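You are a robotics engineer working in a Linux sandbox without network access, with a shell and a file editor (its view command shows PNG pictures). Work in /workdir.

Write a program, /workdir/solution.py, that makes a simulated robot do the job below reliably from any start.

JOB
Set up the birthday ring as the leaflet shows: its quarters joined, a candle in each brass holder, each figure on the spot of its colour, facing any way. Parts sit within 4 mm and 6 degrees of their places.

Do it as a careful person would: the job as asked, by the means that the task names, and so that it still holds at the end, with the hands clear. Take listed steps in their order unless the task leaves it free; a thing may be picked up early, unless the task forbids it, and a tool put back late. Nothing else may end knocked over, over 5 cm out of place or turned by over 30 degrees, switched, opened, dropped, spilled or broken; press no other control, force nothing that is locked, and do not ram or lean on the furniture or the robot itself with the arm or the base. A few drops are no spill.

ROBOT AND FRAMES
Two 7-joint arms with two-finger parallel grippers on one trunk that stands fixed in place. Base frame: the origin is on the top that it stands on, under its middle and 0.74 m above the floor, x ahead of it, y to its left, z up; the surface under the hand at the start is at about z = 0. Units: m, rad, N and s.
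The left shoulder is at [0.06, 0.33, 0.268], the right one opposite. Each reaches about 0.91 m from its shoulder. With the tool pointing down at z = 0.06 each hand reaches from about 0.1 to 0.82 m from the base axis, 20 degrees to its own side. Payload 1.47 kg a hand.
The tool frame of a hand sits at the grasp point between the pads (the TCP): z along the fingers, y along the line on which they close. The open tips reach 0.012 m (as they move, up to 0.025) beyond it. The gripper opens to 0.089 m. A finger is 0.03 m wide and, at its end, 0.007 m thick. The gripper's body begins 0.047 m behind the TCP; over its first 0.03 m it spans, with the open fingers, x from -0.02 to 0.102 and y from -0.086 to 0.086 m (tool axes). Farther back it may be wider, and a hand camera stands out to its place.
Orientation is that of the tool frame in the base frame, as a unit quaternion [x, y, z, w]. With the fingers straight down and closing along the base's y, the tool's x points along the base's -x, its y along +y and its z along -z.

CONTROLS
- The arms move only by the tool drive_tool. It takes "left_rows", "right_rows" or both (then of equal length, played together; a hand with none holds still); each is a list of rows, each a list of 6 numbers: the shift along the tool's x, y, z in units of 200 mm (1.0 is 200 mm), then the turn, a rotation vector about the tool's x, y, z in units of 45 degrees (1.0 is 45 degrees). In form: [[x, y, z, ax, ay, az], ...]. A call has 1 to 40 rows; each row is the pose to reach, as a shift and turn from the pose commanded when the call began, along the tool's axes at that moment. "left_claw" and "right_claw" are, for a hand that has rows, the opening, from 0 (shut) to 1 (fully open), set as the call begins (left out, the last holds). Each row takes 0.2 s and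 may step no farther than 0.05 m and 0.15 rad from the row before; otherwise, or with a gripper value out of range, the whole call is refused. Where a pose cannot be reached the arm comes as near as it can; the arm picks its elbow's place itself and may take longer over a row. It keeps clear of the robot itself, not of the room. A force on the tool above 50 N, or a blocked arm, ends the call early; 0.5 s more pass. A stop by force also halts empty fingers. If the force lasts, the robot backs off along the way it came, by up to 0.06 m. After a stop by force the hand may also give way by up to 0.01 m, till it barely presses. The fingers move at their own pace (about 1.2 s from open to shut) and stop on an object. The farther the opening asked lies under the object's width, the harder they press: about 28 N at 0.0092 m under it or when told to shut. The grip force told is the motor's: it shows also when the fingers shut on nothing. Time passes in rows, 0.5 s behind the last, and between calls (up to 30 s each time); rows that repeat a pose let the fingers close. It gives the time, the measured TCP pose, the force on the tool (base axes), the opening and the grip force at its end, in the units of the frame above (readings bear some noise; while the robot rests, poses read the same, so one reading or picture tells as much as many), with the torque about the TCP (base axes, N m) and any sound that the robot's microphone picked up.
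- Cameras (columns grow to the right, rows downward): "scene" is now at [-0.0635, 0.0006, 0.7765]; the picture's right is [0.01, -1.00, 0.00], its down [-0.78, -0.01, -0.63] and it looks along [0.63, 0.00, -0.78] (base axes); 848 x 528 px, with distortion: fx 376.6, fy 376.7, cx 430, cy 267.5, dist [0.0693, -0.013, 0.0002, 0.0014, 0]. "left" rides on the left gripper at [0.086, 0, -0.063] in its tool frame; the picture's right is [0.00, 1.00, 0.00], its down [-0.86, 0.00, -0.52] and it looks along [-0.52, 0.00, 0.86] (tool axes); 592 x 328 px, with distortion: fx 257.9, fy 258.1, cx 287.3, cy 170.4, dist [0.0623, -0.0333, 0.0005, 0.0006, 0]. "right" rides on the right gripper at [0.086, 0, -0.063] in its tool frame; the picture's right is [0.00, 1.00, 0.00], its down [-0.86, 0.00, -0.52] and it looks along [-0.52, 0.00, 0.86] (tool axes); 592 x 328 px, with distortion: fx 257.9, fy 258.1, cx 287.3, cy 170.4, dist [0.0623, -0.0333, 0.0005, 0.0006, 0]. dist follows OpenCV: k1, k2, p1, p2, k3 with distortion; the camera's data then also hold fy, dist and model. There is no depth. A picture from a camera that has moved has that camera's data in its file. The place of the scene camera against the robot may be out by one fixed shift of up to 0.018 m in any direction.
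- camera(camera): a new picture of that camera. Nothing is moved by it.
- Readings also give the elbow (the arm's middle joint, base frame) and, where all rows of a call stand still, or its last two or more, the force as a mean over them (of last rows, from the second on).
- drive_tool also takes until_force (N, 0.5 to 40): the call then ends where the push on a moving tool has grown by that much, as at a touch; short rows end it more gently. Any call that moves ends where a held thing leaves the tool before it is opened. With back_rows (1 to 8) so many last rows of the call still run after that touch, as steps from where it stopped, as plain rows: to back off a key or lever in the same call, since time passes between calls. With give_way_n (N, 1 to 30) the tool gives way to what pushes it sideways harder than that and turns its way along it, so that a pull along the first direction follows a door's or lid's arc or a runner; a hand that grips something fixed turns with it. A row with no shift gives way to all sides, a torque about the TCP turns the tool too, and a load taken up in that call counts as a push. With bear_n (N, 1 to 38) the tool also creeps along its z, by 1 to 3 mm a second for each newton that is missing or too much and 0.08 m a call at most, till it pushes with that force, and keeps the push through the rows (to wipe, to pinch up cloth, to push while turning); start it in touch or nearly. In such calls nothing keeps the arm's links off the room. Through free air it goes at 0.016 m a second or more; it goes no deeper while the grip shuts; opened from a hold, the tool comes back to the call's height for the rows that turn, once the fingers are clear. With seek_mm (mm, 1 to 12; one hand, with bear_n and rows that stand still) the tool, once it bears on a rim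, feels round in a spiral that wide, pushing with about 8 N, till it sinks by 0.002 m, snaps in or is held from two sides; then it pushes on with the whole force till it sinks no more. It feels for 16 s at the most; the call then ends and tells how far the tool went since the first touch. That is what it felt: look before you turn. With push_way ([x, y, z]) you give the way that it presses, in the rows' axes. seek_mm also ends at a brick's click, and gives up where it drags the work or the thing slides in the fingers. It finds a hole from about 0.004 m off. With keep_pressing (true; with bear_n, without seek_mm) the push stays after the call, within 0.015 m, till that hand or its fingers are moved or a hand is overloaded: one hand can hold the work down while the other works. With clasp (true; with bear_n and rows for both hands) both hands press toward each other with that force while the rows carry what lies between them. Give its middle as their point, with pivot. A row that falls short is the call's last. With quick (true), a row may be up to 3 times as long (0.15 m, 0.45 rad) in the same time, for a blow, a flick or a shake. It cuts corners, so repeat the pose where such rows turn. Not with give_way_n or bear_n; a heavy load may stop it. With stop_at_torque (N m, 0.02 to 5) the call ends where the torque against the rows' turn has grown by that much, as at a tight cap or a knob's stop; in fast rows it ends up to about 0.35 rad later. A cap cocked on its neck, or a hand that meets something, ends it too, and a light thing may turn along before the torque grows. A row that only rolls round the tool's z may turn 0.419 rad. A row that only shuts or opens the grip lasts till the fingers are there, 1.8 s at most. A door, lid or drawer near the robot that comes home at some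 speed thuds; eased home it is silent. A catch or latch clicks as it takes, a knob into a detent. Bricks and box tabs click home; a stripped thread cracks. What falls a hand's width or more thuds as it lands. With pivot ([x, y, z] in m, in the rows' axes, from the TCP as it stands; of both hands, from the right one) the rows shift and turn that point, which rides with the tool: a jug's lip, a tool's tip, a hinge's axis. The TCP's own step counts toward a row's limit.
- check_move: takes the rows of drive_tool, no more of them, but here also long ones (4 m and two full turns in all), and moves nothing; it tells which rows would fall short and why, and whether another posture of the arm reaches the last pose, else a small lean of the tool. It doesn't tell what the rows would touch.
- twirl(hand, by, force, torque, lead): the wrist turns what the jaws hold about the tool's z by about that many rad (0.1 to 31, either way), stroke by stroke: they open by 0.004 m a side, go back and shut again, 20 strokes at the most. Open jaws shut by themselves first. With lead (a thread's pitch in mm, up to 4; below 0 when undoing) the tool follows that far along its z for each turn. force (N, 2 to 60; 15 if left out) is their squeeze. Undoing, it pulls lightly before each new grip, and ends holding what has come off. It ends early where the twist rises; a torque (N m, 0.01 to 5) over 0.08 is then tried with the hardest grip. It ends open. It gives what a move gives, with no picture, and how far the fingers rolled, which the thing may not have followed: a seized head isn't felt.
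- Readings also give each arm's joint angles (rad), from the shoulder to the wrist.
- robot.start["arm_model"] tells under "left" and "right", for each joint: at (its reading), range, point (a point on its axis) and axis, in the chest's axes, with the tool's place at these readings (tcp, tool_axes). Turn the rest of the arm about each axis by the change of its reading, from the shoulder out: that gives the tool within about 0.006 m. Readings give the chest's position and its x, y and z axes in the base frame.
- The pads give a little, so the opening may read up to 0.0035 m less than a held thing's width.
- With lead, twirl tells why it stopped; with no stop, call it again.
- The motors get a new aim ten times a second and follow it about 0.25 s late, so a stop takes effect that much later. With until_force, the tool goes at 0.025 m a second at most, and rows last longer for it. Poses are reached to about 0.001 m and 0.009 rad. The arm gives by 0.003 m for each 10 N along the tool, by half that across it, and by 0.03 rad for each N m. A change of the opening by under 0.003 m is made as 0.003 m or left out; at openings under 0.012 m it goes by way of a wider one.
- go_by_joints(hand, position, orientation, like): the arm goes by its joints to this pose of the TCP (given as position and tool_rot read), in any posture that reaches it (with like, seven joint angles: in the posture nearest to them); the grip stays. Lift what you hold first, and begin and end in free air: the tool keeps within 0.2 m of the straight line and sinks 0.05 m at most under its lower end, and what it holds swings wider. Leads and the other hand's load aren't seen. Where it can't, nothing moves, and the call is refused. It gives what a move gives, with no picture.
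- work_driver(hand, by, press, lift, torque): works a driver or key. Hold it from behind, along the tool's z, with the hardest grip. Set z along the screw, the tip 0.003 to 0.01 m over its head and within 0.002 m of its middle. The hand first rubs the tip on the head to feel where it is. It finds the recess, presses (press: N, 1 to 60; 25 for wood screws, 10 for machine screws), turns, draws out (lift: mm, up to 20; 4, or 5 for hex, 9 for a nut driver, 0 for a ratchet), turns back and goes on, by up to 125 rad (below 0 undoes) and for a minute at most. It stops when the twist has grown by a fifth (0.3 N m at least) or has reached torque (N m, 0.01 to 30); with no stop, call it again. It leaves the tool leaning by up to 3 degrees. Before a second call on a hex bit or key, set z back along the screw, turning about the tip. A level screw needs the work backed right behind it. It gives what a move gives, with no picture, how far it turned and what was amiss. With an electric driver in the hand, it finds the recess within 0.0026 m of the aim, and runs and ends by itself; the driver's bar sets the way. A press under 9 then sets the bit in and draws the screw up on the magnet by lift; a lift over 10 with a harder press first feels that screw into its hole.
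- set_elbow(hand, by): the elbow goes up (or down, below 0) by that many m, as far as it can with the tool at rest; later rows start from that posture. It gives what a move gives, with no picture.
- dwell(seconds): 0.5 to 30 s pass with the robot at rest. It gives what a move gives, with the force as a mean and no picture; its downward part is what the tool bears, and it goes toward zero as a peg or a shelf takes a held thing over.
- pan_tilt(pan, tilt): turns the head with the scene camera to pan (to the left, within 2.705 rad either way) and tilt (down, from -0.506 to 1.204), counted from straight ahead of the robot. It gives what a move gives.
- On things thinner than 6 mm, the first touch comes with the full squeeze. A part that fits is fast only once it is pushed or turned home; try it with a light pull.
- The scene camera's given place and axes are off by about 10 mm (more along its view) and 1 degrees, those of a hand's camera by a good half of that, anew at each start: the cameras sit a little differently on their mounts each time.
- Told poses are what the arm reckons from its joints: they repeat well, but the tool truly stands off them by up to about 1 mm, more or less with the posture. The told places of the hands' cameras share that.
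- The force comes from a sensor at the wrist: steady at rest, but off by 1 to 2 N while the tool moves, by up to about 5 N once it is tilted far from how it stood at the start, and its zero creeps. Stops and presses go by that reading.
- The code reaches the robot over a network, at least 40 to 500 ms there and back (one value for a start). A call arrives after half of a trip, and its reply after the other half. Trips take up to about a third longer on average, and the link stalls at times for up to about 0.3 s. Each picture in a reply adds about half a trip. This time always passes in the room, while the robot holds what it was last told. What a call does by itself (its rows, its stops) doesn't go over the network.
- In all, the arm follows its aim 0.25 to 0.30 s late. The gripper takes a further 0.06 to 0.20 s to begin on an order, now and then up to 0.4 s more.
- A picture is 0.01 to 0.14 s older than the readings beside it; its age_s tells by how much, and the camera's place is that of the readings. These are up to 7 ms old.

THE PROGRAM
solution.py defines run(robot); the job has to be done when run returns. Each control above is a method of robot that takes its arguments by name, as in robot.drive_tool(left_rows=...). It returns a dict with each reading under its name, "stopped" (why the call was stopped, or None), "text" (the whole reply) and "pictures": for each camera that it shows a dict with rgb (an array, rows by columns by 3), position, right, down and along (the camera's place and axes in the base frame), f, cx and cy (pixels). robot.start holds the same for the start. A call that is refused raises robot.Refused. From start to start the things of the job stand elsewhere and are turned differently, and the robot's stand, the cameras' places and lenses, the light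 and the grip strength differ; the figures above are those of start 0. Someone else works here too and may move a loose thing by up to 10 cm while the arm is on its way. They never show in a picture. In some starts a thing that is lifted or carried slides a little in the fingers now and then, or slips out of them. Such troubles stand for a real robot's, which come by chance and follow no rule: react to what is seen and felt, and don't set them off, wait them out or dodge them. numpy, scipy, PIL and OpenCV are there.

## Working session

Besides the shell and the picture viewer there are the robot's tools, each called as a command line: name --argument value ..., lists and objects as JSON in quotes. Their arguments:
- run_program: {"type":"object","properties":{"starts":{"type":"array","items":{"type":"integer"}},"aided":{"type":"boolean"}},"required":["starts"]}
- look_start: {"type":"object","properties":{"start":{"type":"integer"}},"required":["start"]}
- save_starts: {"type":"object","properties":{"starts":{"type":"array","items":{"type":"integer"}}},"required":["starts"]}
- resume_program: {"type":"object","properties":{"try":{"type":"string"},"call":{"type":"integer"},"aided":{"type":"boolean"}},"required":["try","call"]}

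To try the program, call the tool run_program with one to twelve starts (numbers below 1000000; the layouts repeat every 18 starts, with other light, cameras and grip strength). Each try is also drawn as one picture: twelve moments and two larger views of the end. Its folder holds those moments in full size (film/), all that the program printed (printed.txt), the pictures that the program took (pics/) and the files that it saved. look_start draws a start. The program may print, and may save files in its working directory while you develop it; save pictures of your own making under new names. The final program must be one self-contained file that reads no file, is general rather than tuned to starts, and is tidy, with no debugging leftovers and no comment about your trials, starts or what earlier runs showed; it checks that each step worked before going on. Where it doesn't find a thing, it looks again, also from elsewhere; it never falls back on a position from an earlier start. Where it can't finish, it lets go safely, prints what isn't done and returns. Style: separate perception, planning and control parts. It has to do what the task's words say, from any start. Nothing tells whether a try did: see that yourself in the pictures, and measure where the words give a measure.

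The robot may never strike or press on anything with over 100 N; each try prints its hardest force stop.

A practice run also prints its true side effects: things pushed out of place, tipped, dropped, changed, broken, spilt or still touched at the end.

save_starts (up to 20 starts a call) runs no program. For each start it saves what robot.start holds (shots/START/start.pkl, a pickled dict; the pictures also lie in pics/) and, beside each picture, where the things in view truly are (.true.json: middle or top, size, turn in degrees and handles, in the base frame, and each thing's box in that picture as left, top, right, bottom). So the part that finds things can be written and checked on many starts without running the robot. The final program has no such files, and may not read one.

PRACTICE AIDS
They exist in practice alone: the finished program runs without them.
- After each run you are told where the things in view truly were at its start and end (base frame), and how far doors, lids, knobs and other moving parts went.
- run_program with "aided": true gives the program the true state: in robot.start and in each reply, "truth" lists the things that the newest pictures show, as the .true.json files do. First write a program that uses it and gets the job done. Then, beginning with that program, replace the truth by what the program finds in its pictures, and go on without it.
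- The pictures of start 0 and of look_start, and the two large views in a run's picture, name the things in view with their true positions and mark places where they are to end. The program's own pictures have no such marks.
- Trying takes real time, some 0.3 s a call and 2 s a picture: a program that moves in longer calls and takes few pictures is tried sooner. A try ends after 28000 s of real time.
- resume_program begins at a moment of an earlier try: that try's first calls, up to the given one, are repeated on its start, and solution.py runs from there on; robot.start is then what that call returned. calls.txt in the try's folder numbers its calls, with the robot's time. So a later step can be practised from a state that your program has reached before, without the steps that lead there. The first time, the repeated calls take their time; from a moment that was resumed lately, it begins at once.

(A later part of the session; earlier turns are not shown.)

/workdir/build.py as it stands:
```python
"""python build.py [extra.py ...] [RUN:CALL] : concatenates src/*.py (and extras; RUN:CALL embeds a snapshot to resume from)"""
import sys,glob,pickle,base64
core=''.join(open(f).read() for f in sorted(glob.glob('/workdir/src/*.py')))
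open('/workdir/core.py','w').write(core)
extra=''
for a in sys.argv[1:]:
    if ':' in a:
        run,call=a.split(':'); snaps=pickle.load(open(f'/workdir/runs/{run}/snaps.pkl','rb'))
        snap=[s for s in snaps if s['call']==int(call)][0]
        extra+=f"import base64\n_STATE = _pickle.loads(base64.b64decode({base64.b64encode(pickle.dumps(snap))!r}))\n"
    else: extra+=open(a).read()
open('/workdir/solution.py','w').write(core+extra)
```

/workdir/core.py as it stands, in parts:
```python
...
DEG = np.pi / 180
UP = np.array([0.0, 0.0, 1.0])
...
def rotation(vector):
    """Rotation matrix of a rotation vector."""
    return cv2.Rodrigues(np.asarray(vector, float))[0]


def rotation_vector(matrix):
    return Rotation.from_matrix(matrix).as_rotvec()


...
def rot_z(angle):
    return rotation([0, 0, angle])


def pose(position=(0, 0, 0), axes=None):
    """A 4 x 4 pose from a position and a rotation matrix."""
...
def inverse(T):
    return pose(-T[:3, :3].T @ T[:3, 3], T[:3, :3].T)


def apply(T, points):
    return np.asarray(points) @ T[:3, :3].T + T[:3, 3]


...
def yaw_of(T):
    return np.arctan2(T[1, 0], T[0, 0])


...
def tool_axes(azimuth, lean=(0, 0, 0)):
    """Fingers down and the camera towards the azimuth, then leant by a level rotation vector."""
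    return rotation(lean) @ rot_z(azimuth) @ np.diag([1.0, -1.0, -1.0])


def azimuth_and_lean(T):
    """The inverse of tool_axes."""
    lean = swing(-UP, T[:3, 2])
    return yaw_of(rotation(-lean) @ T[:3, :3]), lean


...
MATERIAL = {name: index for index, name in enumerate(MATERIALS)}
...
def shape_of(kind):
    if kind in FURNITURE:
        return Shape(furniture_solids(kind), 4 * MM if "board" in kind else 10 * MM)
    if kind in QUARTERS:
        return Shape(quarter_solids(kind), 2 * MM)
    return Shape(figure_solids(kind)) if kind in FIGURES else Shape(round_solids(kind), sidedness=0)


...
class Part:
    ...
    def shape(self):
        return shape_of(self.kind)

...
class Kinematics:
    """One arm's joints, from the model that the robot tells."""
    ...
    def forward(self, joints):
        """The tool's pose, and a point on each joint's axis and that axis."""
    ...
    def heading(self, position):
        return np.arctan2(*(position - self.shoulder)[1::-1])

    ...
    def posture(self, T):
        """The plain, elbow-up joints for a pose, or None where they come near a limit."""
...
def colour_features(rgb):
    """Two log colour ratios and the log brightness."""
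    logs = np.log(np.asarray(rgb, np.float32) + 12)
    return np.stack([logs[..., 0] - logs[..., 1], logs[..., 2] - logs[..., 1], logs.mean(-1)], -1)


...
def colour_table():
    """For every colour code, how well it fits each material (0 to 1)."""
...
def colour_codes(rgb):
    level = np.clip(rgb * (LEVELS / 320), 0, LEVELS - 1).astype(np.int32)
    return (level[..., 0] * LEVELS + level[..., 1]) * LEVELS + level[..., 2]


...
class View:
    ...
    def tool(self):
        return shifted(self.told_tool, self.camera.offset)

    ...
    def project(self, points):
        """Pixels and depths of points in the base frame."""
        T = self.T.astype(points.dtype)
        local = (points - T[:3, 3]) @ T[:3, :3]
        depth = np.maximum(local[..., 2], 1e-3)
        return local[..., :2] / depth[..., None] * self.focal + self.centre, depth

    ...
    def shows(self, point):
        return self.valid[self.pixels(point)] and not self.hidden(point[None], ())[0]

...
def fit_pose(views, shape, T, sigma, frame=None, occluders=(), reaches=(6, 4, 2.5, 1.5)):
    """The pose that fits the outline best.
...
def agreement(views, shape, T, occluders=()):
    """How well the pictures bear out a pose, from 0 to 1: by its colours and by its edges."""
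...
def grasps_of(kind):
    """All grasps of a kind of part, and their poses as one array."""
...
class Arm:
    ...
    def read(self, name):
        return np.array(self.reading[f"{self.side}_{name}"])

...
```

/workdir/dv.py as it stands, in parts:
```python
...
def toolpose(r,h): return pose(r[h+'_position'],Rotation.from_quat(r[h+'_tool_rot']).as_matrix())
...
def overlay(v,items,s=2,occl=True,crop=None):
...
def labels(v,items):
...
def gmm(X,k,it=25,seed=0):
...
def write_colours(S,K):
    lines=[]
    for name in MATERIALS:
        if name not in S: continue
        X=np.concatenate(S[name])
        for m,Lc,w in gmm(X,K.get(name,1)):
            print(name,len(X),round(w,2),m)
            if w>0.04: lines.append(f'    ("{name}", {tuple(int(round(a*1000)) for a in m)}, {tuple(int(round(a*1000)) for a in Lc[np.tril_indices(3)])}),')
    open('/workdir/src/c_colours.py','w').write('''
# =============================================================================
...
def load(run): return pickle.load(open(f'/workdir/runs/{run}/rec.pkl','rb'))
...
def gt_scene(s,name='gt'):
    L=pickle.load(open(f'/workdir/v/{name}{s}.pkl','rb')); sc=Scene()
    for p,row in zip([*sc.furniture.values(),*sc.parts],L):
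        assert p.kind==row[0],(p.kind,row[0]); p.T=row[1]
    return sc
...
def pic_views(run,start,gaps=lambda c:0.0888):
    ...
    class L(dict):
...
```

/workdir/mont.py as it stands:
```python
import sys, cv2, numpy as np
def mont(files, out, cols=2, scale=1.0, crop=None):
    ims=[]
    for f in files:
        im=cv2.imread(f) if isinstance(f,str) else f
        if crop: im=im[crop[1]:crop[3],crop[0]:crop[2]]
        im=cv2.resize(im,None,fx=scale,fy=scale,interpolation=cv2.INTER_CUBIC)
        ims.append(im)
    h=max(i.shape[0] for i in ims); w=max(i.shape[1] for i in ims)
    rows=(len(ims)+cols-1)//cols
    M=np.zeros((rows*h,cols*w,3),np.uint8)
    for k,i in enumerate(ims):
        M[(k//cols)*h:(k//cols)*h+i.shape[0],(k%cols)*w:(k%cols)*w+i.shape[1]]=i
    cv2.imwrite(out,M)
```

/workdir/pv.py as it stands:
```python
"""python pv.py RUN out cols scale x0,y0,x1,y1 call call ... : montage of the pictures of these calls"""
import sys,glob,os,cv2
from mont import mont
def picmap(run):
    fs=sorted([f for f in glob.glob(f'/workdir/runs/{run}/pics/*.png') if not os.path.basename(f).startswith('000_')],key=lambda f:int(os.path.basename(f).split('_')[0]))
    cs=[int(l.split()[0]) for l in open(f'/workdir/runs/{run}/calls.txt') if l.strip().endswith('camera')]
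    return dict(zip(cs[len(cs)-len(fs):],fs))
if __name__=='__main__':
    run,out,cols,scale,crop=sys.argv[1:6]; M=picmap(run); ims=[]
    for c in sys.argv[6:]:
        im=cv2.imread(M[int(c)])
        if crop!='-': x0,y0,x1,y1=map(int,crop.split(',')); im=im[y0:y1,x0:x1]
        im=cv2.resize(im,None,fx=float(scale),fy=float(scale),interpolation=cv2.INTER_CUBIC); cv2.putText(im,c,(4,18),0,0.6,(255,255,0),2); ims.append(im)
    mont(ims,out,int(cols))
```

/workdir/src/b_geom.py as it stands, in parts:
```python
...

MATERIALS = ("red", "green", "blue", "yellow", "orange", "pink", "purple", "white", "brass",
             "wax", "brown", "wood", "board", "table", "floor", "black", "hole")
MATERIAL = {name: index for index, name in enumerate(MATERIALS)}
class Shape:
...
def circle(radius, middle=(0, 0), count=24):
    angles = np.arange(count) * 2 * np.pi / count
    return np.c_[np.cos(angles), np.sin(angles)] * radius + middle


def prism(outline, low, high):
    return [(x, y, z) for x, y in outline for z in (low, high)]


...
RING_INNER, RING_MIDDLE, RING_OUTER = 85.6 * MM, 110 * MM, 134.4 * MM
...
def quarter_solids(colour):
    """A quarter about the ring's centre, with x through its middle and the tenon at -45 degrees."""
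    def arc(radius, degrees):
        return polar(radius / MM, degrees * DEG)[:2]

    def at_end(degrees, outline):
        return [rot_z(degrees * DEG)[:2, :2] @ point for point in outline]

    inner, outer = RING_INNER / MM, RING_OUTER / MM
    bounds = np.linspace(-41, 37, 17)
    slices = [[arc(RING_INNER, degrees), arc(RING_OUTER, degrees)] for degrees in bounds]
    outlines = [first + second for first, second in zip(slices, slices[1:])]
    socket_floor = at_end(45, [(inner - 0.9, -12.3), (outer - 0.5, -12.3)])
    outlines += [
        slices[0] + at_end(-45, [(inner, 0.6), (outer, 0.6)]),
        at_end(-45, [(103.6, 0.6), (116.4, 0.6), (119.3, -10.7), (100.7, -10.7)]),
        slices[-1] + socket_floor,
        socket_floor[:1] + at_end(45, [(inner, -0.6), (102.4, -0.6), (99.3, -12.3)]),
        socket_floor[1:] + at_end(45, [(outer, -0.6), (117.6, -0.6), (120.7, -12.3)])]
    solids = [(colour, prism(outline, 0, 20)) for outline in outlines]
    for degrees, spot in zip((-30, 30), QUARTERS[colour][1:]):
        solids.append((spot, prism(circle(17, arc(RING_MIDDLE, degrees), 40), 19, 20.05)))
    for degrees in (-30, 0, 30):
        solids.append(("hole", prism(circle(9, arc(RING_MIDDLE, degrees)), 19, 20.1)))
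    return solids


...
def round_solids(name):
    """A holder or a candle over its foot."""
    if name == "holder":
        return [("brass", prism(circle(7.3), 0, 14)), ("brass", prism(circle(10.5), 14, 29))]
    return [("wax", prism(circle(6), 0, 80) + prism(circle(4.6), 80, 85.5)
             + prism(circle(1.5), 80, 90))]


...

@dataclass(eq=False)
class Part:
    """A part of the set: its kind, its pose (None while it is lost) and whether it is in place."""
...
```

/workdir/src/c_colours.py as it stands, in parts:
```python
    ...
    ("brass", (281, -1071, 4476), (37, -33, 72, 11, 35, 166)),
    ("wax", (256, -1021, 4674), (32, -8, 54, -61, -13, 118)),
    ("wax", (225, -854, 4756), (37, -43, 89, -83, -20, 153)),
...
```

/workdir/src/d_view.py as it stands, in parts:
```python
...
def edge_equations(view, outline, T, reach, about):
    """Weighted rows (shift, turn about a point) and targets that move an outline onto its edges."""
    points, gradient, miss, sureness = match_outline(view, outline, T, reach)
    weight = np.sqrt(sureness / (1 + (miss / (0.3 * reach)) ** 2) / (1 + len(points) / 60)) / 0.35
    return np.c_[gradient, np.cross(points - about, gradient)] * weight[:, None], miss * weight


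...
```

View /workdir/v/a.png

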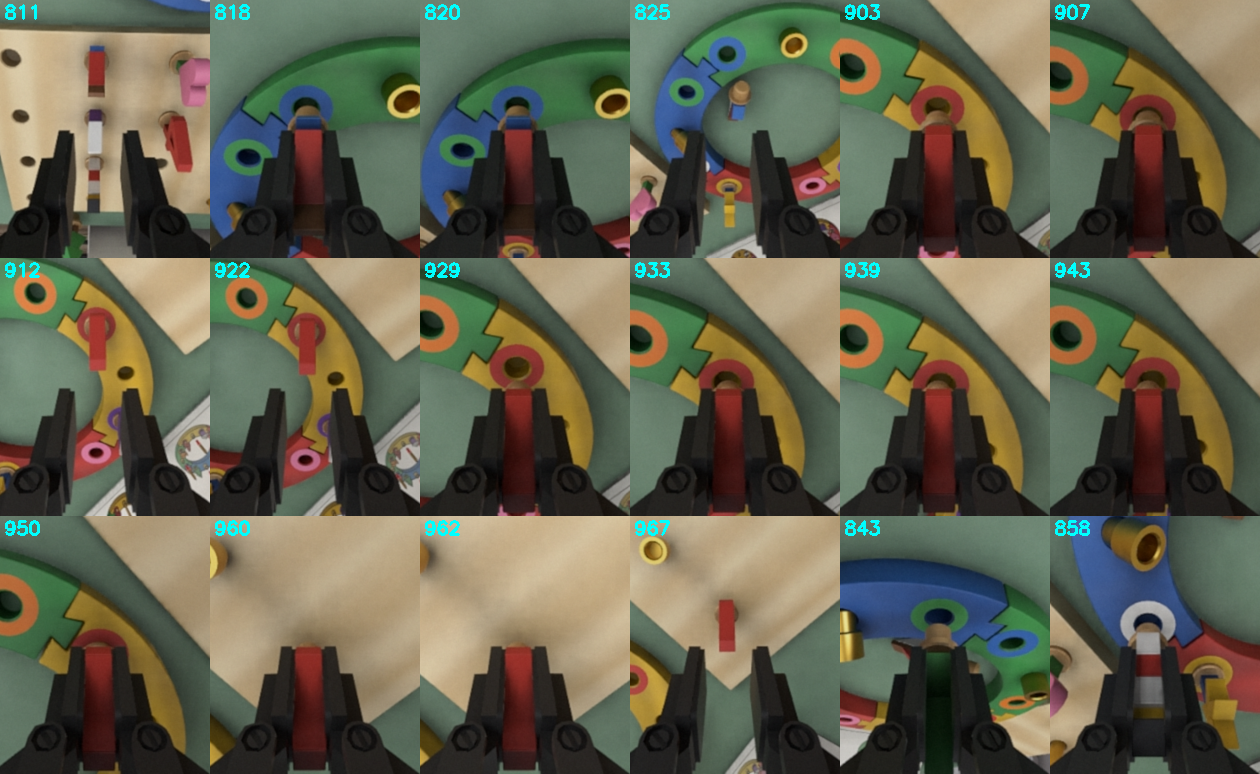

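View /workdir/v/b.png

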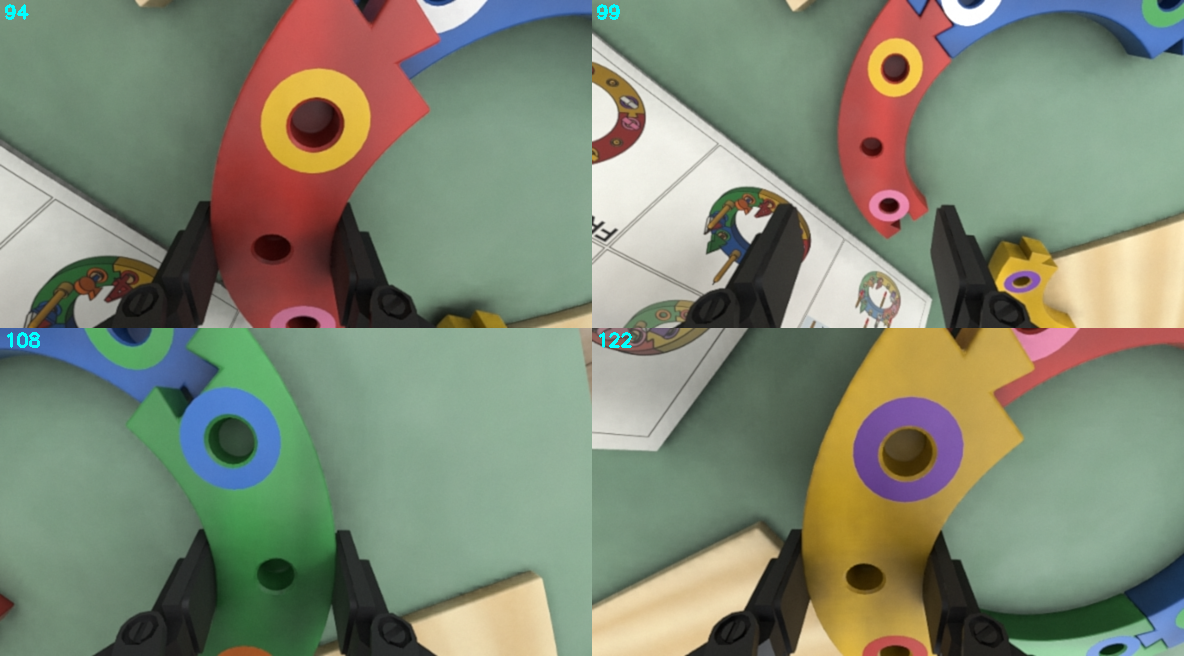

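```bash
cd /workdir && grep -c "leant" runs/009_start3/printed.txt; grep "leant" runs/009_start3/printed.txt | cut -c1-8 | tr '\n' ' '; cat > t2.py <<'E'
from dv import *
st=pickle.load(open('shots/3/start.pkl','rb')); K=Kinematics(st['arm_model']['left'],st['chest position'])
sc=gt_scene(3); L=sc.furniture['leaflet']; print(L.T[:3,3],yaw_of(L.T)/DEG); print(apply(L.T,L.shape.corners))
for T in (pose((0.598,-0.067,0.027),tool_axes(-120*DEG)),pose((0.612,-0.013,0.063),tool_axes(-30*DEG)),pose((0.555,-0.093,0.062),tool_axes(-47*DEG)),pose((0.502,-0.122,0.062),tool_axes(-45*DEG))):
    q=K.posture(T); _,P,A=K.forward(q); print(q,P[2],P[3])
    pts=np.linspace(P[1],P[3],12); loc=apply(inverse(L.T),pts)
    from scipy.spatial import cKDTree
    d=cKDTree(np.r_[L.shape.edge_points,L.shape.face_points]).query(loc)[0]; print(d)
print([ (s,gt_scene(s).furniture['leaflet'].T[:2,3].round(3),round(yaw_of(gt_scene(s).furniture['leaflet'].T)/DEG)) for s in range(18)])
E
python t2.py; ls runs/009_start3/film; python - <<'E'
import sys; sys.path.insert(0,'/workdir')
from mont import mont
import glob
f=sorted(glob.glob('/workdir/runs/009_start3/film/*'))
mont([f[4]],'/workdir/v/a.png',1,1.3)
E
```

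```text
9
[241]    [242]    [243]    [244]    [258]    [259]    [263]    [264]    [265]    [0.3153 0.0359 0.    ] 11.31118621009523
[[ 0.3574 -0.175   0.    ]
 [ 0.2731  0.2467  0.    ]
 [ 0.2103 -0.2044  0.27  ]
 [ 0.126   0.2173  0.27  ]
 [ 0.2103 -0.2044  0.    ]
 [ 0.126   0.2173  0.    ]]
[ 0.6357  0.9256 -0.      1.2425  0.      0.9732 -1.4586] [0.2485 0.191  0.4442] [0.2738 0.1723 0.4023]
[0.1307 0.1099 0.0925 0.0801 0.0756 0.0806 0.0924 0.1097 0.1296 0.1496 0.1697 0.1898]
[ 0.5558  0.7956 -0.      1.3643  0.      0.9817  0.0322] [0.2379 0.2196 0.4731] [0.269  0.2002 0.4356]
[0.1307 0.1128 0.0992 0.0914 0.0911 0.0986 0.1114 0.1286 0.1488 0.1707 0.1928 0.2148]
[ 0.707   0.8018 -0.      1.3564  0.      0.9833 -0.1133] [0.2202 0.1932 0.4718] [0.2479 0.1696 0.4341]
[0.1307 0.1111 0.0954 0.0852 0.0827 0.088  0.1001 0.1173 0.1371 0.1572 0.1774 0.1977]
[ 0.7964  0.7327 -0.      1.4768  0.      0.932   0.011 ] [0.1971 0.1899 0.4858] [0.2244 0.162  0.4507]
[0.1307 0.1118 0.0968 0.0877 0.086  0.0913 0.1036 0.1208 0.1404 0.1601 0.18   0.2   ]
[(0, array([ 0.336, -0.022]), 3), (1, array([0.271, 0.017]), -5), (2, array([0.317, 0.005]), -2), (3, array([0.315, 0.036]), 11), (4, array([0.297, 0.016]), -14), (5, array([0.303, 0.056]), 2), (6, array([0.307, 0.053]), 2), (7, array([0.283, 0.047]), 6), (8, array([ 0.283, -0.005]), 0), (9, array([ 0.289, -0.095]), 6), (10, array([ 0.282, -0.014]), -3), (11, array([0.318, 0.063]), 8), (12, array([ 0.261, -0.017]), 1), (13, array([0.318, 0.08 ]), 5), (14, array([0.317, 0.014]), 1), (15, array([ 0.303, -0.009]), -15), (16, array([0.304, 0.014]), 1), (17, array([0.326, 0.021]), -1)]
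00_0s.png
01_57s.png
02_180s.png
03_288s.png
04_466s.png
05_914s.png
06_1146s.png
07_1571s.png
08_1946s.png
09_2398s.png
10_3289s.png
11_3494s.png
```

View /workdir/v/a.png

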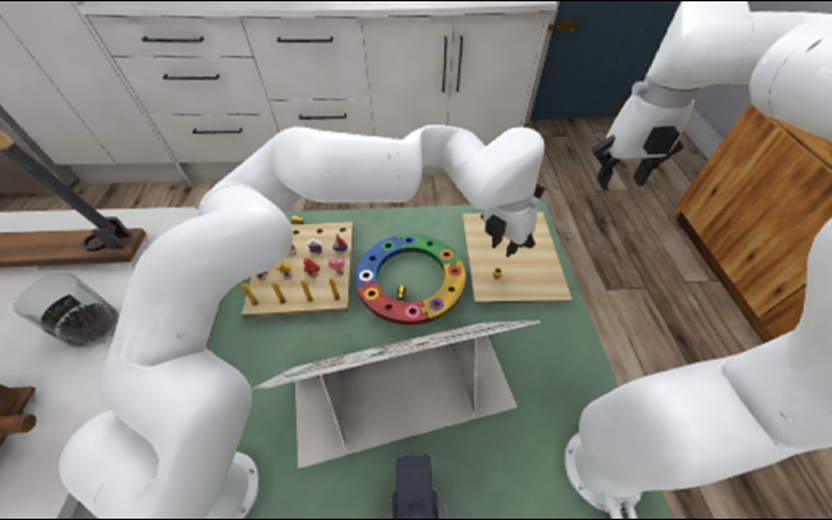

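```bash
cd /workdir && cat > t3.py <<'E'
from dv import *
log=load('008_start9'); st=log[0][2]
for h in ('left','right'):
    K=Kinematics(st['arm_model'][h],st['chest position']); prev=st
    for i,(n,kw,r) in enumerate(log):
        if n!='drive_tool' or isinstance(r,str): continue
        if h+'_rows' in kw:
            T=toolpose(r,h); q=np.array(r[h+'_joint angles']); e=np.array(r[h+'_elbow'])-K.shoulder; hd=K.heading(T[:3,3])
            # min-norm prediction
            qq=np.array(prev[h+'_joint angles']); T0=K.forward(qq)[0]
            for row in kw[h+'_rows']:
                G=T0@pose(np.array(row[:3])*.2,rotation(np.array(row[3:])*45*DEG))
                for _ in range(4):
                    R,P,A=K.forward(qq); er=np.r_[G[:3,3]-R[:3,3],rotation_vector(G[:3,:3]@R[:3,:3].T)]
                    J=np.c_[np.cross(A,R[:3,3]-P),A].T; qq=qq+np.linalg.pinv(J)@er
            az,le=azimuth_and_lean(T)
            print(h[0],i,T[:3,3].round(2),round(az/DEG),round(np.linalg.norm(le)/DEG),'off',round(1000*(e[1]*np.cos(hd)-e[0]*np.sin(hd))),'q3',q[2],'pred',qq[2].round(3),'q7',q[6], 'el',(K.forward(q)[1][3]-np.array(r[h+'_elbow'])).round(3))
        prev=r
E
python t3.py
```

```text
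l 1 [0.42 0.27 0.32] 90 0 off -41 q3 0.311 pred 0.322 q7 1.614 el [-0.001 -0.    -0.001]
l 2 [0.44 0.4  0.32] 0 0 off 10 q3 -0.089 pred -0.091 q7 -0.161 el [-0.    -0.001 -0.   ]
l 30 [0.48 0.1  0.22] 0 0 off 3 q3 0.312 pred 0.322 q7 0.51 el [ 0.  0. -0.]
l 31 [ 0.44 -0.    0.12] 0 0 off 26 q3 0.384 pred 0.391 q7 0.805 el [-0. -0.  0.]
l 33 [ 0.42 -0.04  0.15] 60 20 off 0 q3 0.232 pred 0.236 q7 2.213 el [ 0. -0. -0.]
l 35 [ 0.44 -0.    0.13] 100 0 off 11 q3 0.164 pred 0.168 q7 2.487 el [ 0.    -0.001 -0.   ]
l 37 [0.46 0.05 0.15] -20 22 off 24 q3 0.33 pred 0.341 q7 -0.183 el [-0.  0. -0.]
l 39 [ 0.45 -0.04  0.16] -80 15 off 28 q3 0.408 pred 0.416 q7 -0.403 el [-0.  0. -0.]
l 41 [ 0.44 -0.    0.15] -125 0 off 33 q3 0.564 pred 0.566 q7 -1.365 el [-0.    -0.     0.001]
l 43 [0.48 0.17 0.19] -90 0 off -3 q3 0.387 pred 0.399 q7 -1.215 el [-0.  0.  0.]
l 45 [0.64 0.17 0.19] -90 0 off 34 q3 0.368 pred 0.34 q7 -1.187 el [-0.  0. -0.]
l 47 [0.68 0.1  0.19] 0 0 off 8 q3 0.096 pred 0.101 q7 0.389 el [-0.  0. -0.]
l 49 [0.68 0.3  0.19] 0 0 off 4 q3 0.045 pred 0.048 q7 0.063 el [-0.  0. -0.]
l 51 [0.66 0.35 0.2 ] 90 0 off -20 q3 -0.229 pred -0.227 q7 1.47 el [ 0. -0.  0.]
l 53 [0.5  0.35 0.2 ] 90 0 off 5 q3 -0.243 pred -0.252 q7 1.539 el [-0.  0. -0.]
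l 55 [0.5  0.28 0.19] 150 0 off 1 q3 -0.117 pred -0.128 q7 2.74 el [ 0. -0.  0.]
r 4 [ 0.54 -0.05  0.29] 36 0 off 1 q3 -0.01 pred -0.036 q7 -0.089 el [-0. -0. -0.]
r 5 [ 0.56 -0.05  0.28] 0 0 off 5 q3 -0.08 pred -0.087 q7 0.496 el [ 0. -0.  0.]
r 7 [ 0.44 -0.    0.13] 0 0 off 0 q3 0.003 pred -0.009 q7 0.716 el [ 0. -0. -0.]
r 9 [0.42 0.04 0.15] -60 20 off 33 q3 -0.175 pred -0.128 q7 2.117 el [ 0. -0.  0.]
r 11 [ 0.44 -0.    0.14] -100 0 off 14 q3 -0.236 pred -0.246 q7 2.405 el [-0.  0.  0.]
r 13 [ 0.46 -0.05  0.15] 20 22 off -10 q3 -0.063 pred -0.094 q7 -0.213 el [-0.001 -0.001  0.001]
r 15 [0.45 0.04 0.16] 80 15 off 10 q3 0.016 pred 0.057 q7 -0.524 el [ 0. -0.  0.]
r 17 [ 0.44 -0.    0.16] 125 0 off -6 q3 0.129 pred 0.12 q7 -1.454 el [ 0.    -0.001 -0.   ]
r 19 [ 0.58 -0.1   0.19] 90 0 off 2 q3 -0.026 pred -0.041 q7 -1.166 el [ 0.    -0.001  0.   ]
r 21 [ 0.66 -0.05  0.19] 0 0 off 24 q3 -0.276 pred -0.254 q7 0.342 el [-0.     0.    -0.001]
r 23 [ 0.68 -0.27  0.19] 0 0 off 31 q3 -0.326 pred -0.348 q7 -0.007 el [-0.  0. -0.]
r 25 [ 0.56 -0.33  0.19] -90 0 off 26 q3 -0.654 pred -0.636 q7 1.48 el [ 0. -0.  0.]
r 27 [ 0.5  -0.42  0.3 ] 0 0 off -24 q3 -0.674 pred -0.713 q7 -0.133 el [-0. -0.  0.]
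```

```bash
cd /workdir && cat > t4.py <<'E'
from dv import *
held=[145,147,169,198,200,204,208,275,279,283,306,310,314,366,368,370,412,414,458,487,516,591,630,1118,1142,1146]
V=pic_views('009_start3',3,lambda c:0.0195 if c in held else 0.0888 if c<57 else 0.03)
sh=shape_of('holder'); g=[g for g in grasps_of('holder')[0] if g.cost==0 and g.T[2,2]<-0.999][0]
X=[];ims=[]
def take(v,T,occ=()):
    lab,own,d=labels(v,[(sh,T),*occ]); m=cv2.erode((own==0).astype(np.uint8),np.ones((4,4),np.uint8))>0
    f=colour_features(v.rgb[m]); X.append(f[np.random.permutation(len(f))[:400]]); 
    return colour_table()[v.codes[m],MATERIAL['brass']].mean()
for c in held:
    v=V[c]; T=v.tool@inverse(g.T)
    if 190<c<300: continue
    s=take(v,T); print(c,round(s,2),end='; ')
    if c in (145,306,366,458,1118): ims.append(overlay(v,[(sh,T)],4,crop=(apply(T,sh.middle),125)))
Q=pose((0.5,-0.012,0),rot_z(-30*DEG))
n=0
for c in sorted(V.M):
    if not 297<=c<=940: continue
    v=V[c]; T=pose((0.596,-0.066,0.006))
    if np.linalg.norm(v.T[:3,3]-T[:3,3])<0.3 and v.shows(T[:3,3]+.025*UP) and (np.abs(v.project(T[:3,3])[0]/v.size-.5)<.42).all():
        T=fit_pose([v],sh,T,(.002,.002,.0002,.001,.001,.001),None,[(shape_of('green'),Q)])
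        if agreement([v],sh,T,[(shape_of('green'),Q)])<.5: continue
        s=take(v,T,[(shape_of('green'),Q)]); print(c,round(s,2),end='; '); n+=1
        if n%6==0 and len(ims)<10: ims.append(overlay(v,[(sh,T),(shape_of('green'),Q)],6,crop=(apply(T,sh.middle),125)))
    del V[c]
mont(ims,'v/a.png',5)
X=np.concatenate(X); pickle.dump(X,open('v/brassX.pkl','wb'))
rgb=np.exp(X[:,2:]+np.c_[(2*X[:,0]-X[:,1])/3,-(X[:,0]+X[:,1])/3,(2*X[:,1]-X[:,0])/3])-12
fit=colour_table()[colour_codes(rgb),MATERIAL['brass']]; print('\nmean fit',fit.mean(),(fit<.4).mean())
for m,L,w in gmm(X[fit<.5],6): print(round(w,2),tuple(int(round(a*1000)) for a in m),tuple(int(round(a*1000)) for a in L[np.tril_indices(3)]))
E
python t4.py
```

```text
right 11 [0.     0.     0.0824] [ 6.0646  4.1939 -3.9565] [ 0.102  -0.0692 -0.5903] [0.488  0.0038 0.0101]
left 13 [0.     0.     0.6083] [-0.4348  2.7855 -8.3056] [0.1752 0.1396 0.1207] [0.487  0.0036 0.0101]
145 0.54; 147 0.6; 169 0.5; Traceback (most recent call last):
  File "/workdir/t4.py", line 11, in <module>
    v=V[c]; T=v.tool@inverse(g.T)
      ~^^^
  File "/workdir/dv.py", line 127, in __missing__
    f=s.M[c]; h=f.split('_')[-1][:-4]; p=json.load(open(f[:-3]+'json')); p['rgb']=cv2.imread(f)[:,:,::-1]
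      ~~~^^^
KeyError: 283
```

View /workdir/v/a.png

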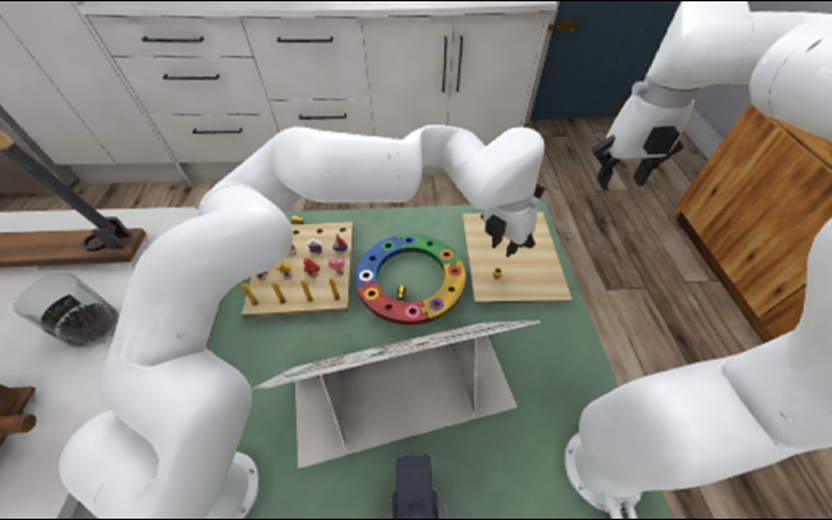

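```bash
cd /workdir && sed -i 's/held=\[145,147,169,198,200,204,208,275,279,283,/held=[145,147,169,/' t4.py && python t4.py
```

```text
right 11 [0.     0.     0.0824] [ 6.0646  4.1939 -3.9565] [ 0.102  -0.0692 -0.5903] [0.488  0.0038 0.0101]
left 13 [0.     0.     0.6083] [-0.4348  2.7855 -8.3056] [0.1752 0.1396 0.1207] [0.487  0.0036 0.0101]
145 0.54; 147 0.6; 169 0.5; 306 0.48; 310 0.57; 314 0.61; 366 0.52; 368 0.64; 370 0.57; 412 0.6; 414 0.66; 458 0.49; 487 0.58; 516 0.58; 591 0.55; 630 0.56; 1118 0.53; 1142 0.51; 1146 0.57; 297 0.88; 349 0.67; 351 0.83; 359 0.55; 366 0.59; 370 0.56; 374 0.58; 378 0.59; 382 0.56; 398 0.59; 405 0.57; 412 0.59; 416 0.58; 420 0.55; 424 0.56; 428 0.55; 440 0.57; 444 0.59; 458 0.58; 473 0.59; 487 0.6; 502 0.61; 516 0.57; 518 0.66; 520 0.76; 522 0.46; 524 0.58; 528 0.57; 532 0.56; 544 0.58; 546 0.8; 548 0.8; 550 0.79; 552 0.82; 572 0.68; 577 0.6; 584 0.66; 591 0.62; 593 0.79; 597 0.91; 599 0.76; 601 0.79; 616 0.59; 630 0.6; 634 0.57; 638 0.54; 642 0.57; 646 0.58; 662 0.58; 676 0.6; 691 0.59; 695 0.65; 707 0.59; 711 0.57; 724 0.6; 730 0.72; 732 0.84; 759 0.58; 763 0.6; 786 0.71; 788 0.83; 818 0.74; 820 0.71; 825 0.78; 827 0.71; 829 0.73; 831 0.79; 833 0.77; 843 0.8; 848 0.47; 903 0.5; 907 0.47; 912 0.72; 914 0.8; 916 0.79; 918 0.77; 920 0.73; 922 0.69; 929 0.48; 933 0.47; 935 0.56; 937 0.54; 939 0.54; 
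mean fit 0.6315781 0.29821693907875185
0.12 (21, -545, 4082) (193, -304, 155, 280, -237, 368)
0.35 (-399, -1334, 3900) (60, 59, 67, 31, 19, 96)
0.28 (535, -759, 3273) (147, -14, 179, 74, -152, 141)
0.08 (-415, -1243, 3917) (95, -90, 102, -10, 32, 115)
0.06 (536, -1597, 3824) (73, 150, 145, -130, -72, 89)
0.11 (-466, -1462, 3858) (60, -43, 103, 8, 22, 100)
```

View /workdir/v/a.png

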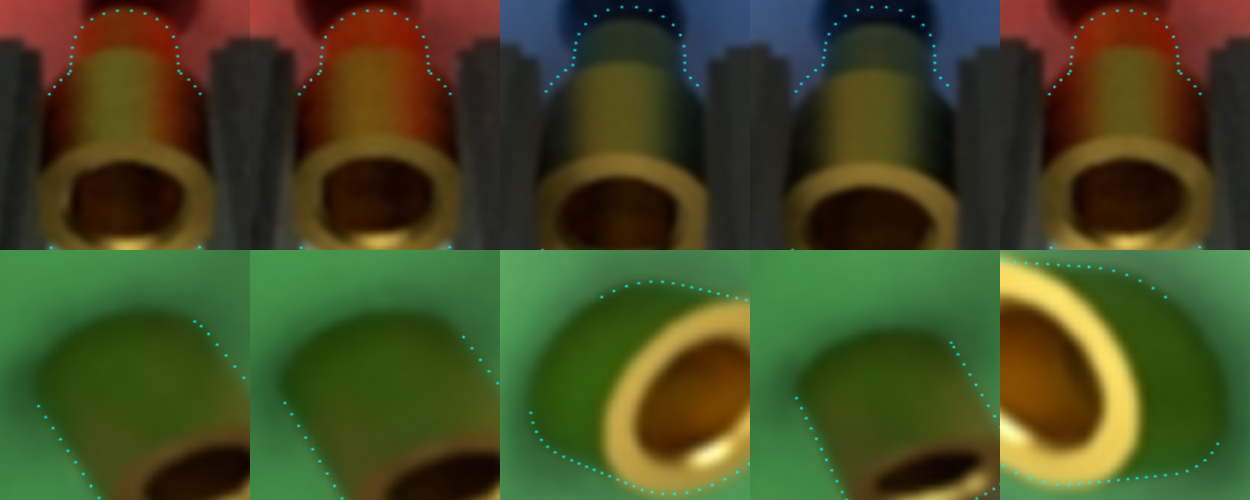

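```bash
cd /workdir && python - <<'E'
import re
def sub(f,a,b):
    s=open(f).read(); assert a in s,(f,a); open(f,'w').write(s.replace(a,b))
sub('src/b_geom.py','''"white", "brass",
             "wax",''','''"white", "brass",
             "bore", "wax",''')
sub('src/b_geom.py','''("brass", prism(circle(10.5), 14, 29))]''','''("brass", prism(circle(10.5), 14, 29)),
                ("bore", prism(circle(7.1), 28, 29.05))]''')
sub('src/c_colours.py','''    ("wax", (256,''','''    ("bore", (535, -759, 3273), (147, -14, 179, 74, -152, 141)),
    ("bore", (536, -1597, 3824), (73, 150, 145, -130, -72, 89)),
    ("brass", (-415, -1330, 3900), (70, 20, 100, 20, 20, 110)),
    ("wax", (256,''')
# edge bias as a nuisance parameter
sub('src/d_view.py','''    """Weighted rows (shift, turn about a point) and targets that move an outline onto its edges."""''','''    """Weighted rows (shift, turn about a point) and targets that move an outline onto its edges.

    Blur lets a whole outline seem a little wider or narrower, so that share is taken out.
    """''')
sub('src/d_view.py','''    return np.c_[gradient, np.cross(points - about, gradient)] * weight[:, None], miss * weight
''','''    rows = np.c_[gradient, np.cross(points - about, gradient), miss]
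    share = 1 - (1 + (weight ** 2).sum() * EDGE_BIAS ** 2) ** -0.5
    rows = (rows - share * (weight ** 2 @ rows) / ((weight ** 2).sum() + 1e-9)) * weight[:, None]
    return rows[:, :6], rows[:, 6]
''')
sub('src/d_view.py','''@dataclass
class Outline:''','''EDGE_BIAS = 0.5


@dataclass
class Outline:''')
E
python build.py rec.py && cat > t4.py <<'E'
from dv import *
held={'red':[145,147,169,306,310,314,1118,1142,1146],'blue':[366,370,412,458,487,516,591,630],'green':[198,200,204,208,275,279],'board':[173,175,233,389,433,462]}
allh=sum(held.values(),[])
V=pic_views('009_start3',3,lambda c:0.0195 if c in allh else 0.0888 if c<57 else 0.03)
sh=shape_of('holder'); g=[g for g in grasps_of('holder')[0] if g.cost==0 and g.T[2,2]<-0.999][0]
S={};ims=[]
def take(name,v,T,occ=()):
    lab,own,d=labels(v,[(sh,T),*occ])
    for mat in ('brass','bore'):
        m=cv2.erode(((own==0)&(lab==MATERIAL[mat])).astype(np.uint8),np.ones((3,3),np.uint8))>0
        f=v.rgb[m]; S.setdefault(mat if mat=='bore' else name,[]).append(f[np.random.permutation(len(f))[:400]])
for name,cs in held.items():
  for c in cs:
    v=V[c]; T0=v.tool@inverse(g.T)
    T=fit_pose([v],sh,T0,(.0015,.0005,.0008,.01,.02,.01),v.tool@pose((0,0,.018)),(),(7,4,2.5,1.5))
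    D=inverse(v.tool)@T; print(c,((D[:3,3]-inverse(g.T)[:3,3])*1000).round(1),round(D[0,2]/DEG,1),round(agreement([v],sh,T),2),end='; ')
    take(name,v,T)
    if c in (145,198,366,458,173): ims.append(overlay(v,[(sh,T)],3,crop=(apply(T,sh.middle*1.3),125)))
Q=pose((0.5,-0.012,0),rot_z(-120*DEG)); n=0
for c in sorted(V.M):
    if not 297<=c<=940 or c in allh or c%3: continue
    v=V[c]; T=pose((0.596,-0.066,0.006))
    if np.linalg.norm(v.T[:3,3]-T[:3,3])<0.3 and v.shows(T[:3,3]+.025*UP) and (np.abs(v.project(T[:3,3])[0]/v.size-.5)<.42).all():
        T=fit_pose([v],sh,T,(.002,.002,.0002,.001,.001,.001),None,[(shape_of('green'),Q)])
        a=agreement([v],sh,T,[(shape_of('green'),Q)]); print(c,round(a,2),end='; ')
        if a<.5: continue
        take('green',v,T,[(shape_of('green'),Q)]); n+=1
        if n%3==0 and len(ims)<10: ims.append(overlay(v,[(sh,T),(shape_of('green'),Q)],4,crop=(apply(T,sh.middle*1.6),125)))
    del V[c]
mont(ims,'v/a.png',5)
for name,X in S.items():
    X=np.concatenate(X); fit=colour_table()[colour_codes(X),MATERIAL['bore' if name=='bore' else 'brass']]; print('\n',name,len(X),'mean fit',fit.mean().round(2),(fit<.4).mean().round(2))
    for m,L,w in gmm(colour_features(X if name=='bore' else X[fit<.5]),3 if name=='bore' else 2): print(round(w,2),tuple(int(round(a*1000)) for a in m),tuple(int(round(a*1000)) for a in L[np.tril_indices(3)]))
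E
python t4.py
```

```text
right 11 [0.     0.     0.2084] [ 5.9347  4.3549 -4.164 ] [ 0.1379 -0.0352 -0.5748] [0.488  0.0038 0.0101]
left 13 [0.     0.     0.6061] [-0.3225  2.9662 -8.5544] [0.2042 0.1203 0.116 ] [0.487  0.0036 0.0101]
145 [0.4 0.  0.1] -0.8 0.53; 147 [ 0.7  0.2 -0.1] -0.7 0.67; 169 [0.6 0.  0.3] -0.6 0.45; 306 [0.6 0.  0.4] -0.4 0.42; 310 [ 0.3 -0.1  0.5] -0.1 0.56; 314 [ 1.9  0.4 -0.1] -1.6 0.67; 1118 [0.5 0.1 0.3] -0.3 0.46; 1142 [ 0.2 -0.   0.2] -0.1 0.44; 1146 [ 0.  -0.2  0.2] -0.2 0.46; 366 [-1.4 -0.  -0.1] -0.6 0.54; 370 [-1.7 -0.   0.1] -0.2 0.59; 412 [-0.4 -0.2 -0.2] -0.8 0.64; 458 [-2.3 -0.1 -0.5] -0.7 0.58; 487 [-0.8  0.  -0. ] -0.5 0.59; 516 [-0.6 -0.   0.1] -0.0 0.59; 591 [-1.5  0.  -0.1] -0.5 0.55; 630 [-0.8 -0.2  0.2] -0.3 0.58; 198 [-1.9  0.2  0.6] 3.6 0.72; 200 [-2.1  0.1  0.6] 4.0 0.81; 204 [-2.5  0.2  0.4] 3.6 0.79; 208 [-2.5  0.1  0.2] 3.8 0.78; 275 [-2.8  0.1  0.1] 3.9 0.74; 279 [-3.   0.1  0.1] 4.5 0.75; 173 [0.4 0.1 0.2] 0.6 0.81; 175 [0.4 0.  0.2] 0.7 0.79; 233 [-2.5  0.1  0.8] 4.4 0.78; 389 [-2.2 -0.2  0.3] 1.0 0.78; 433 [-0.7 -0.2 -0.1] 0.3 0.76; 462 [-2.9 -0.2 -0.4] 0.6 0.83; 297 0.77; 351 0.76; 378 0.59; 405 0.72; 420 0.61; 444 0.71; 522 0.61; 528 0.6; 546 0.76; 552 0.76; 597 0.56; 642 0.6; 711 0.61; 732 0.76; 759 0.71; 786 0.56; 825 0.78; 831 0.58; 843 0.56; 903 0.7; 912 0.8; 918 0.78; 933 0.69; 939 0.71; 
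 red 3600 mean fit 0.57 0.36
0.68 (796, -962, 3819) (213, 9, 126, -7, -79, 169)
0.32 (765, -535, 3430) (244, -61, 125, 15, -143, 260)

 bore 16211 mean fit 0.82 0.17
0.15 (389, -1222, 3740) (80, -188, 224, 20, -164, 173)
0.16 (217, -847, 4425) (65, -118, 83, -246, -21, 271)
0.69 (544, -911, 3324) (82, 118, 276, -67, -186, 79)

 blue 3200 mean fit 0.65 0.31
0.59 (-195, -280, 3866) (70, -112, 74, 8, 8, 206)
0.41 (-6, -341, 3512) (110, -135, 108, -3, -80, 258)

 green 10570 mean fit 0.82 0.15
0.84 (-633, -603, 4444) (61, -1, 68, -140, 91, 126)
0.16 (56, -881, 3435) (318, -33, 167, 54, 0, 209)

 board 2400 mean fit 0.81 0.04
0.81 (243, -689, 3556) (59, -118, 103, -83, -26, 240)
0.19 (256, -924, 4647) (32, 17, 80, -1, 24, 80)
```

View /workdir/v/a.png

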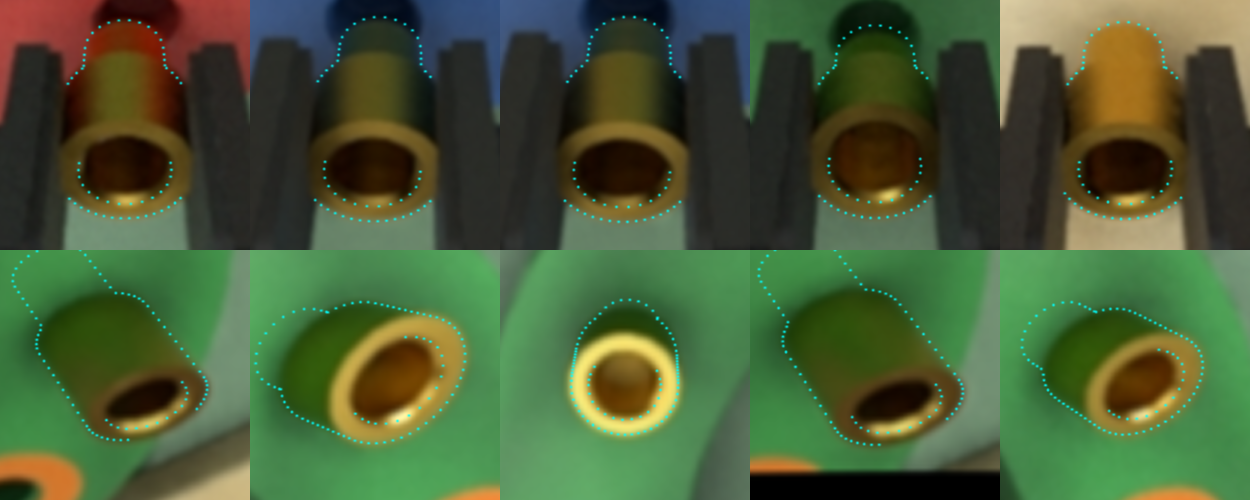

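```bash
cd /workdir && cat > sub.py <<'E'
def sub(f,a,b):
    f='/workdir/src/'+f if '/' not in f and f[1]=='_' else f
    s=open(f).read(); assert s.count(a)==1,(f,s.count(a),a); open(f,'w').write(s.replace(a,b))
E
python - <<'E'
from sub import sub
sub('b_geom.py','prism(circle(7.1), 28, 29.05)','prism(circle(7.1), 29, 29.05)')
sub('b_geom.py','arc(RING_MIDDLE, degrees), 40), 19, 20.05)','arc(RING_MIDDLE, degrees), 40), 20, 20.05)')
sub('c_colours.py','''    ("bore", (535, -759, 3273), (147, -14, 179, 74, -152, 141)),
    ("bore", (536, -1597, 3824), (73, 150, 145, -130, -72, 89)),
    ("brass", (-415, -1330, 3900), (70, 20, 100, 20, 20, 110)),
''','''    ("brass", (-415, -1330, 3900), (70, 20, 100, 20, 20, 110)),
    ("brass", (796, -962, 3819), (213, 9, 126, -7, -79, 169)),
    ("brass", (-150, -330, 3780), (90, -90, 80, 8, 8, 230)),
    ("brass", (243, -689, 3556), (100, -118, 103, -83, -26, 240)),
    ("bore", (544, -911, 3324), (82, 118, 276, -67, -186, 79)),
    ("bore", (460, -1400, 3790), (100, -100, 224, -50, -130, 160)),
    ("bore", (330, -1150, 4250), (80, -100, 150, -100, 20, 200)),
''')
E
python build.py rec.py && sed -i 's/rot_z(-120\*DEG)); n=0/rot_z(-30*DEG)); n=0/' t4.py && python t4.py | head -3; cat t_find.py | head -40; cat t_all.sh
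```

```text
right 11 [0.     0.     0.2084] [ 5.9422  4.3285 -4.1999] [ 0.1291 -0.0378 -0.5815] [0.488  0.0038 0.0101]
left 13 [0.    0.    0.587] [-0.3377  2.9512 -8.582 ] [0.1979 0.1233 0.1164] [0.487  0.0036 0.0101]
145 [ 0.6  0.4 -0.2] 0.2 0.81; 147 [ 0.6  0.3 -0.2] 0.2 0.83; 169 [ 0.6 -0.   0.3] -0.0 0.77; 306 [0.3 0.2 0.5] 0.9 0.78; 310 [ 0.9 -0.   0.3] 0.1 0.76; 314 [0.9 0.2 0.3] -0.0 0.81; 1118 [0.7 0.2 0.2] 0.2 0.78; 1142 [-0.   0.1  0.3] 0.7 0.8; 1146 [-0.   0.2  0.4] 0.6 0.81; 366 [-1.8 -0.2  0.2] 0.1 0.84; 370 [-1.9 -0.2  0.2] 0.3 0.82; 412 [-0.4 -0.2 -0.2] -0.3 0.86; 458 [-2.4 -0.2 -0.5] -0.1 0.84; 487 [-1.2 -0.   0.1] 0.6 0.86; 516 [-1.1 -0.1  0.3] 0.9 0.87; 591 [-1.7  0.  -0.1] 1.0 0.84; 630 [-1.  -0.2  0.2] 1.0 0.87; 198 [-3.8  0.2  0.8] 8.5 0.83; 200 [-3.   0.2  0.7] 6.6 0.81; 204 [-3.4  0.1  0.6] 6.1 0.78; 208 [-3.9 -0.1  0.5] 7.5 0.81; 275 [-4.3  0.1  0.4] 7.9 0.84; 279 [-4.4 -0.1  0.4] 8.2 0.83; 173 [0.5 0.1 0.2] 0.4 0.8; 175 [0.5 0.1 0.2] 0.4 0.81; 233 [-3.2  0.1  0.7] 7.0 0.84; 389 [-2.1 -0.2  0.4] 0.6 0.81; 433 [-0.7 -0.2 -0.1] 0.2 0.8; 462 [-2.8 -0.2 -0.3] 0.2 0.84; 297 0.88; 351 0.87; 378 0.76; 405 0.87; 420 0.76; 444 0.84; 522 0.83; 528 0.77; 546 0.83; 552 0.87; 597 0.73; 642 0.77; 711 0.78; 732 0.88; 759 0.86; 786 0.65; 825 0.87; 831 0.74; 843 0.75; 903 0.86; 912 0.88; 918 0.88; 933 0.83; 939 0.88; 
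from dv import *
def check(sc,s):
    bad=[]; err=[]
    for k,t in truth(s):
        c=[p for p in sc.parts if p.kind==k and p.T is not None]
        if not c: bad.append(f'{k} missing'); continue
        p=min(c,key=lambda p:np.linalg.norm(centre(k,p.T)-t['centre'])); e=(centre(k,p.T)-t['centre'])*1000; dt=tilt_of(p.T)/DEG-t['tilt']
        err.append(e)
        if np.abs(e).max()>3.2 or abs(dt)>5: bad.append(f'{k} {e.round(1)} tilt {tilt_of(p.T)/DEG:.0f}/{t["tilt"]} ({p.score:.2f})')
    return bad
if __name__=='__main__':
  for s in map(int,sys.argv[1:]):
    V=cal_views(s); sc=Scene(); t=time.time()
    W=[V[i] for i in (0,1,2,8,9,10,11,12,13,19,20,21,22,23,24,25)]
    sc.find_table(W); t1=time.time()-t
    sc.find(W,[sc.furniture[n] for n in FURNITURE[2:]]+sc.parts)
    print(s,f'{t1:.1f} {time.time()-t:.0f}s','table',sc.furniture['table'].T[:2,3],round(yaw_of(sc.furniture['table'].T)/DEG,1),' '.join(f'{p.kind[:5]}:{p.score:.2f}' for p in [sc.furniture[n] for n in FURNITURE[2:]]+sc.parts))
    print('   ',check(sc,s))
    pickle.dump([(p.kind,p.T,getattr(p,'score',1)) for p in [*sc.furniture.values(),*sc.parts]],open(f'/workdir/v/scene{s}.pkl','wb'))
export OMP_NUM_THREADS=1 OPENBLAS_NUM_THREADS=1
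(python t_find.py 0 1 2 3 4 5 6 7 8 >v/o1.txt & python t_find.py 9 10 11 12 13 14 15 16 17 > v/o2.txt; wait); cat v/o1.txt v/o2.txt | awk '/table/{printf "%s %s ",$1,$3; for(i=8;i<=NF;i++){split($i,a,":"); if(a[2]!=""&&a[2]<0.74) printf "%s ",$i}; next} {print}'
```

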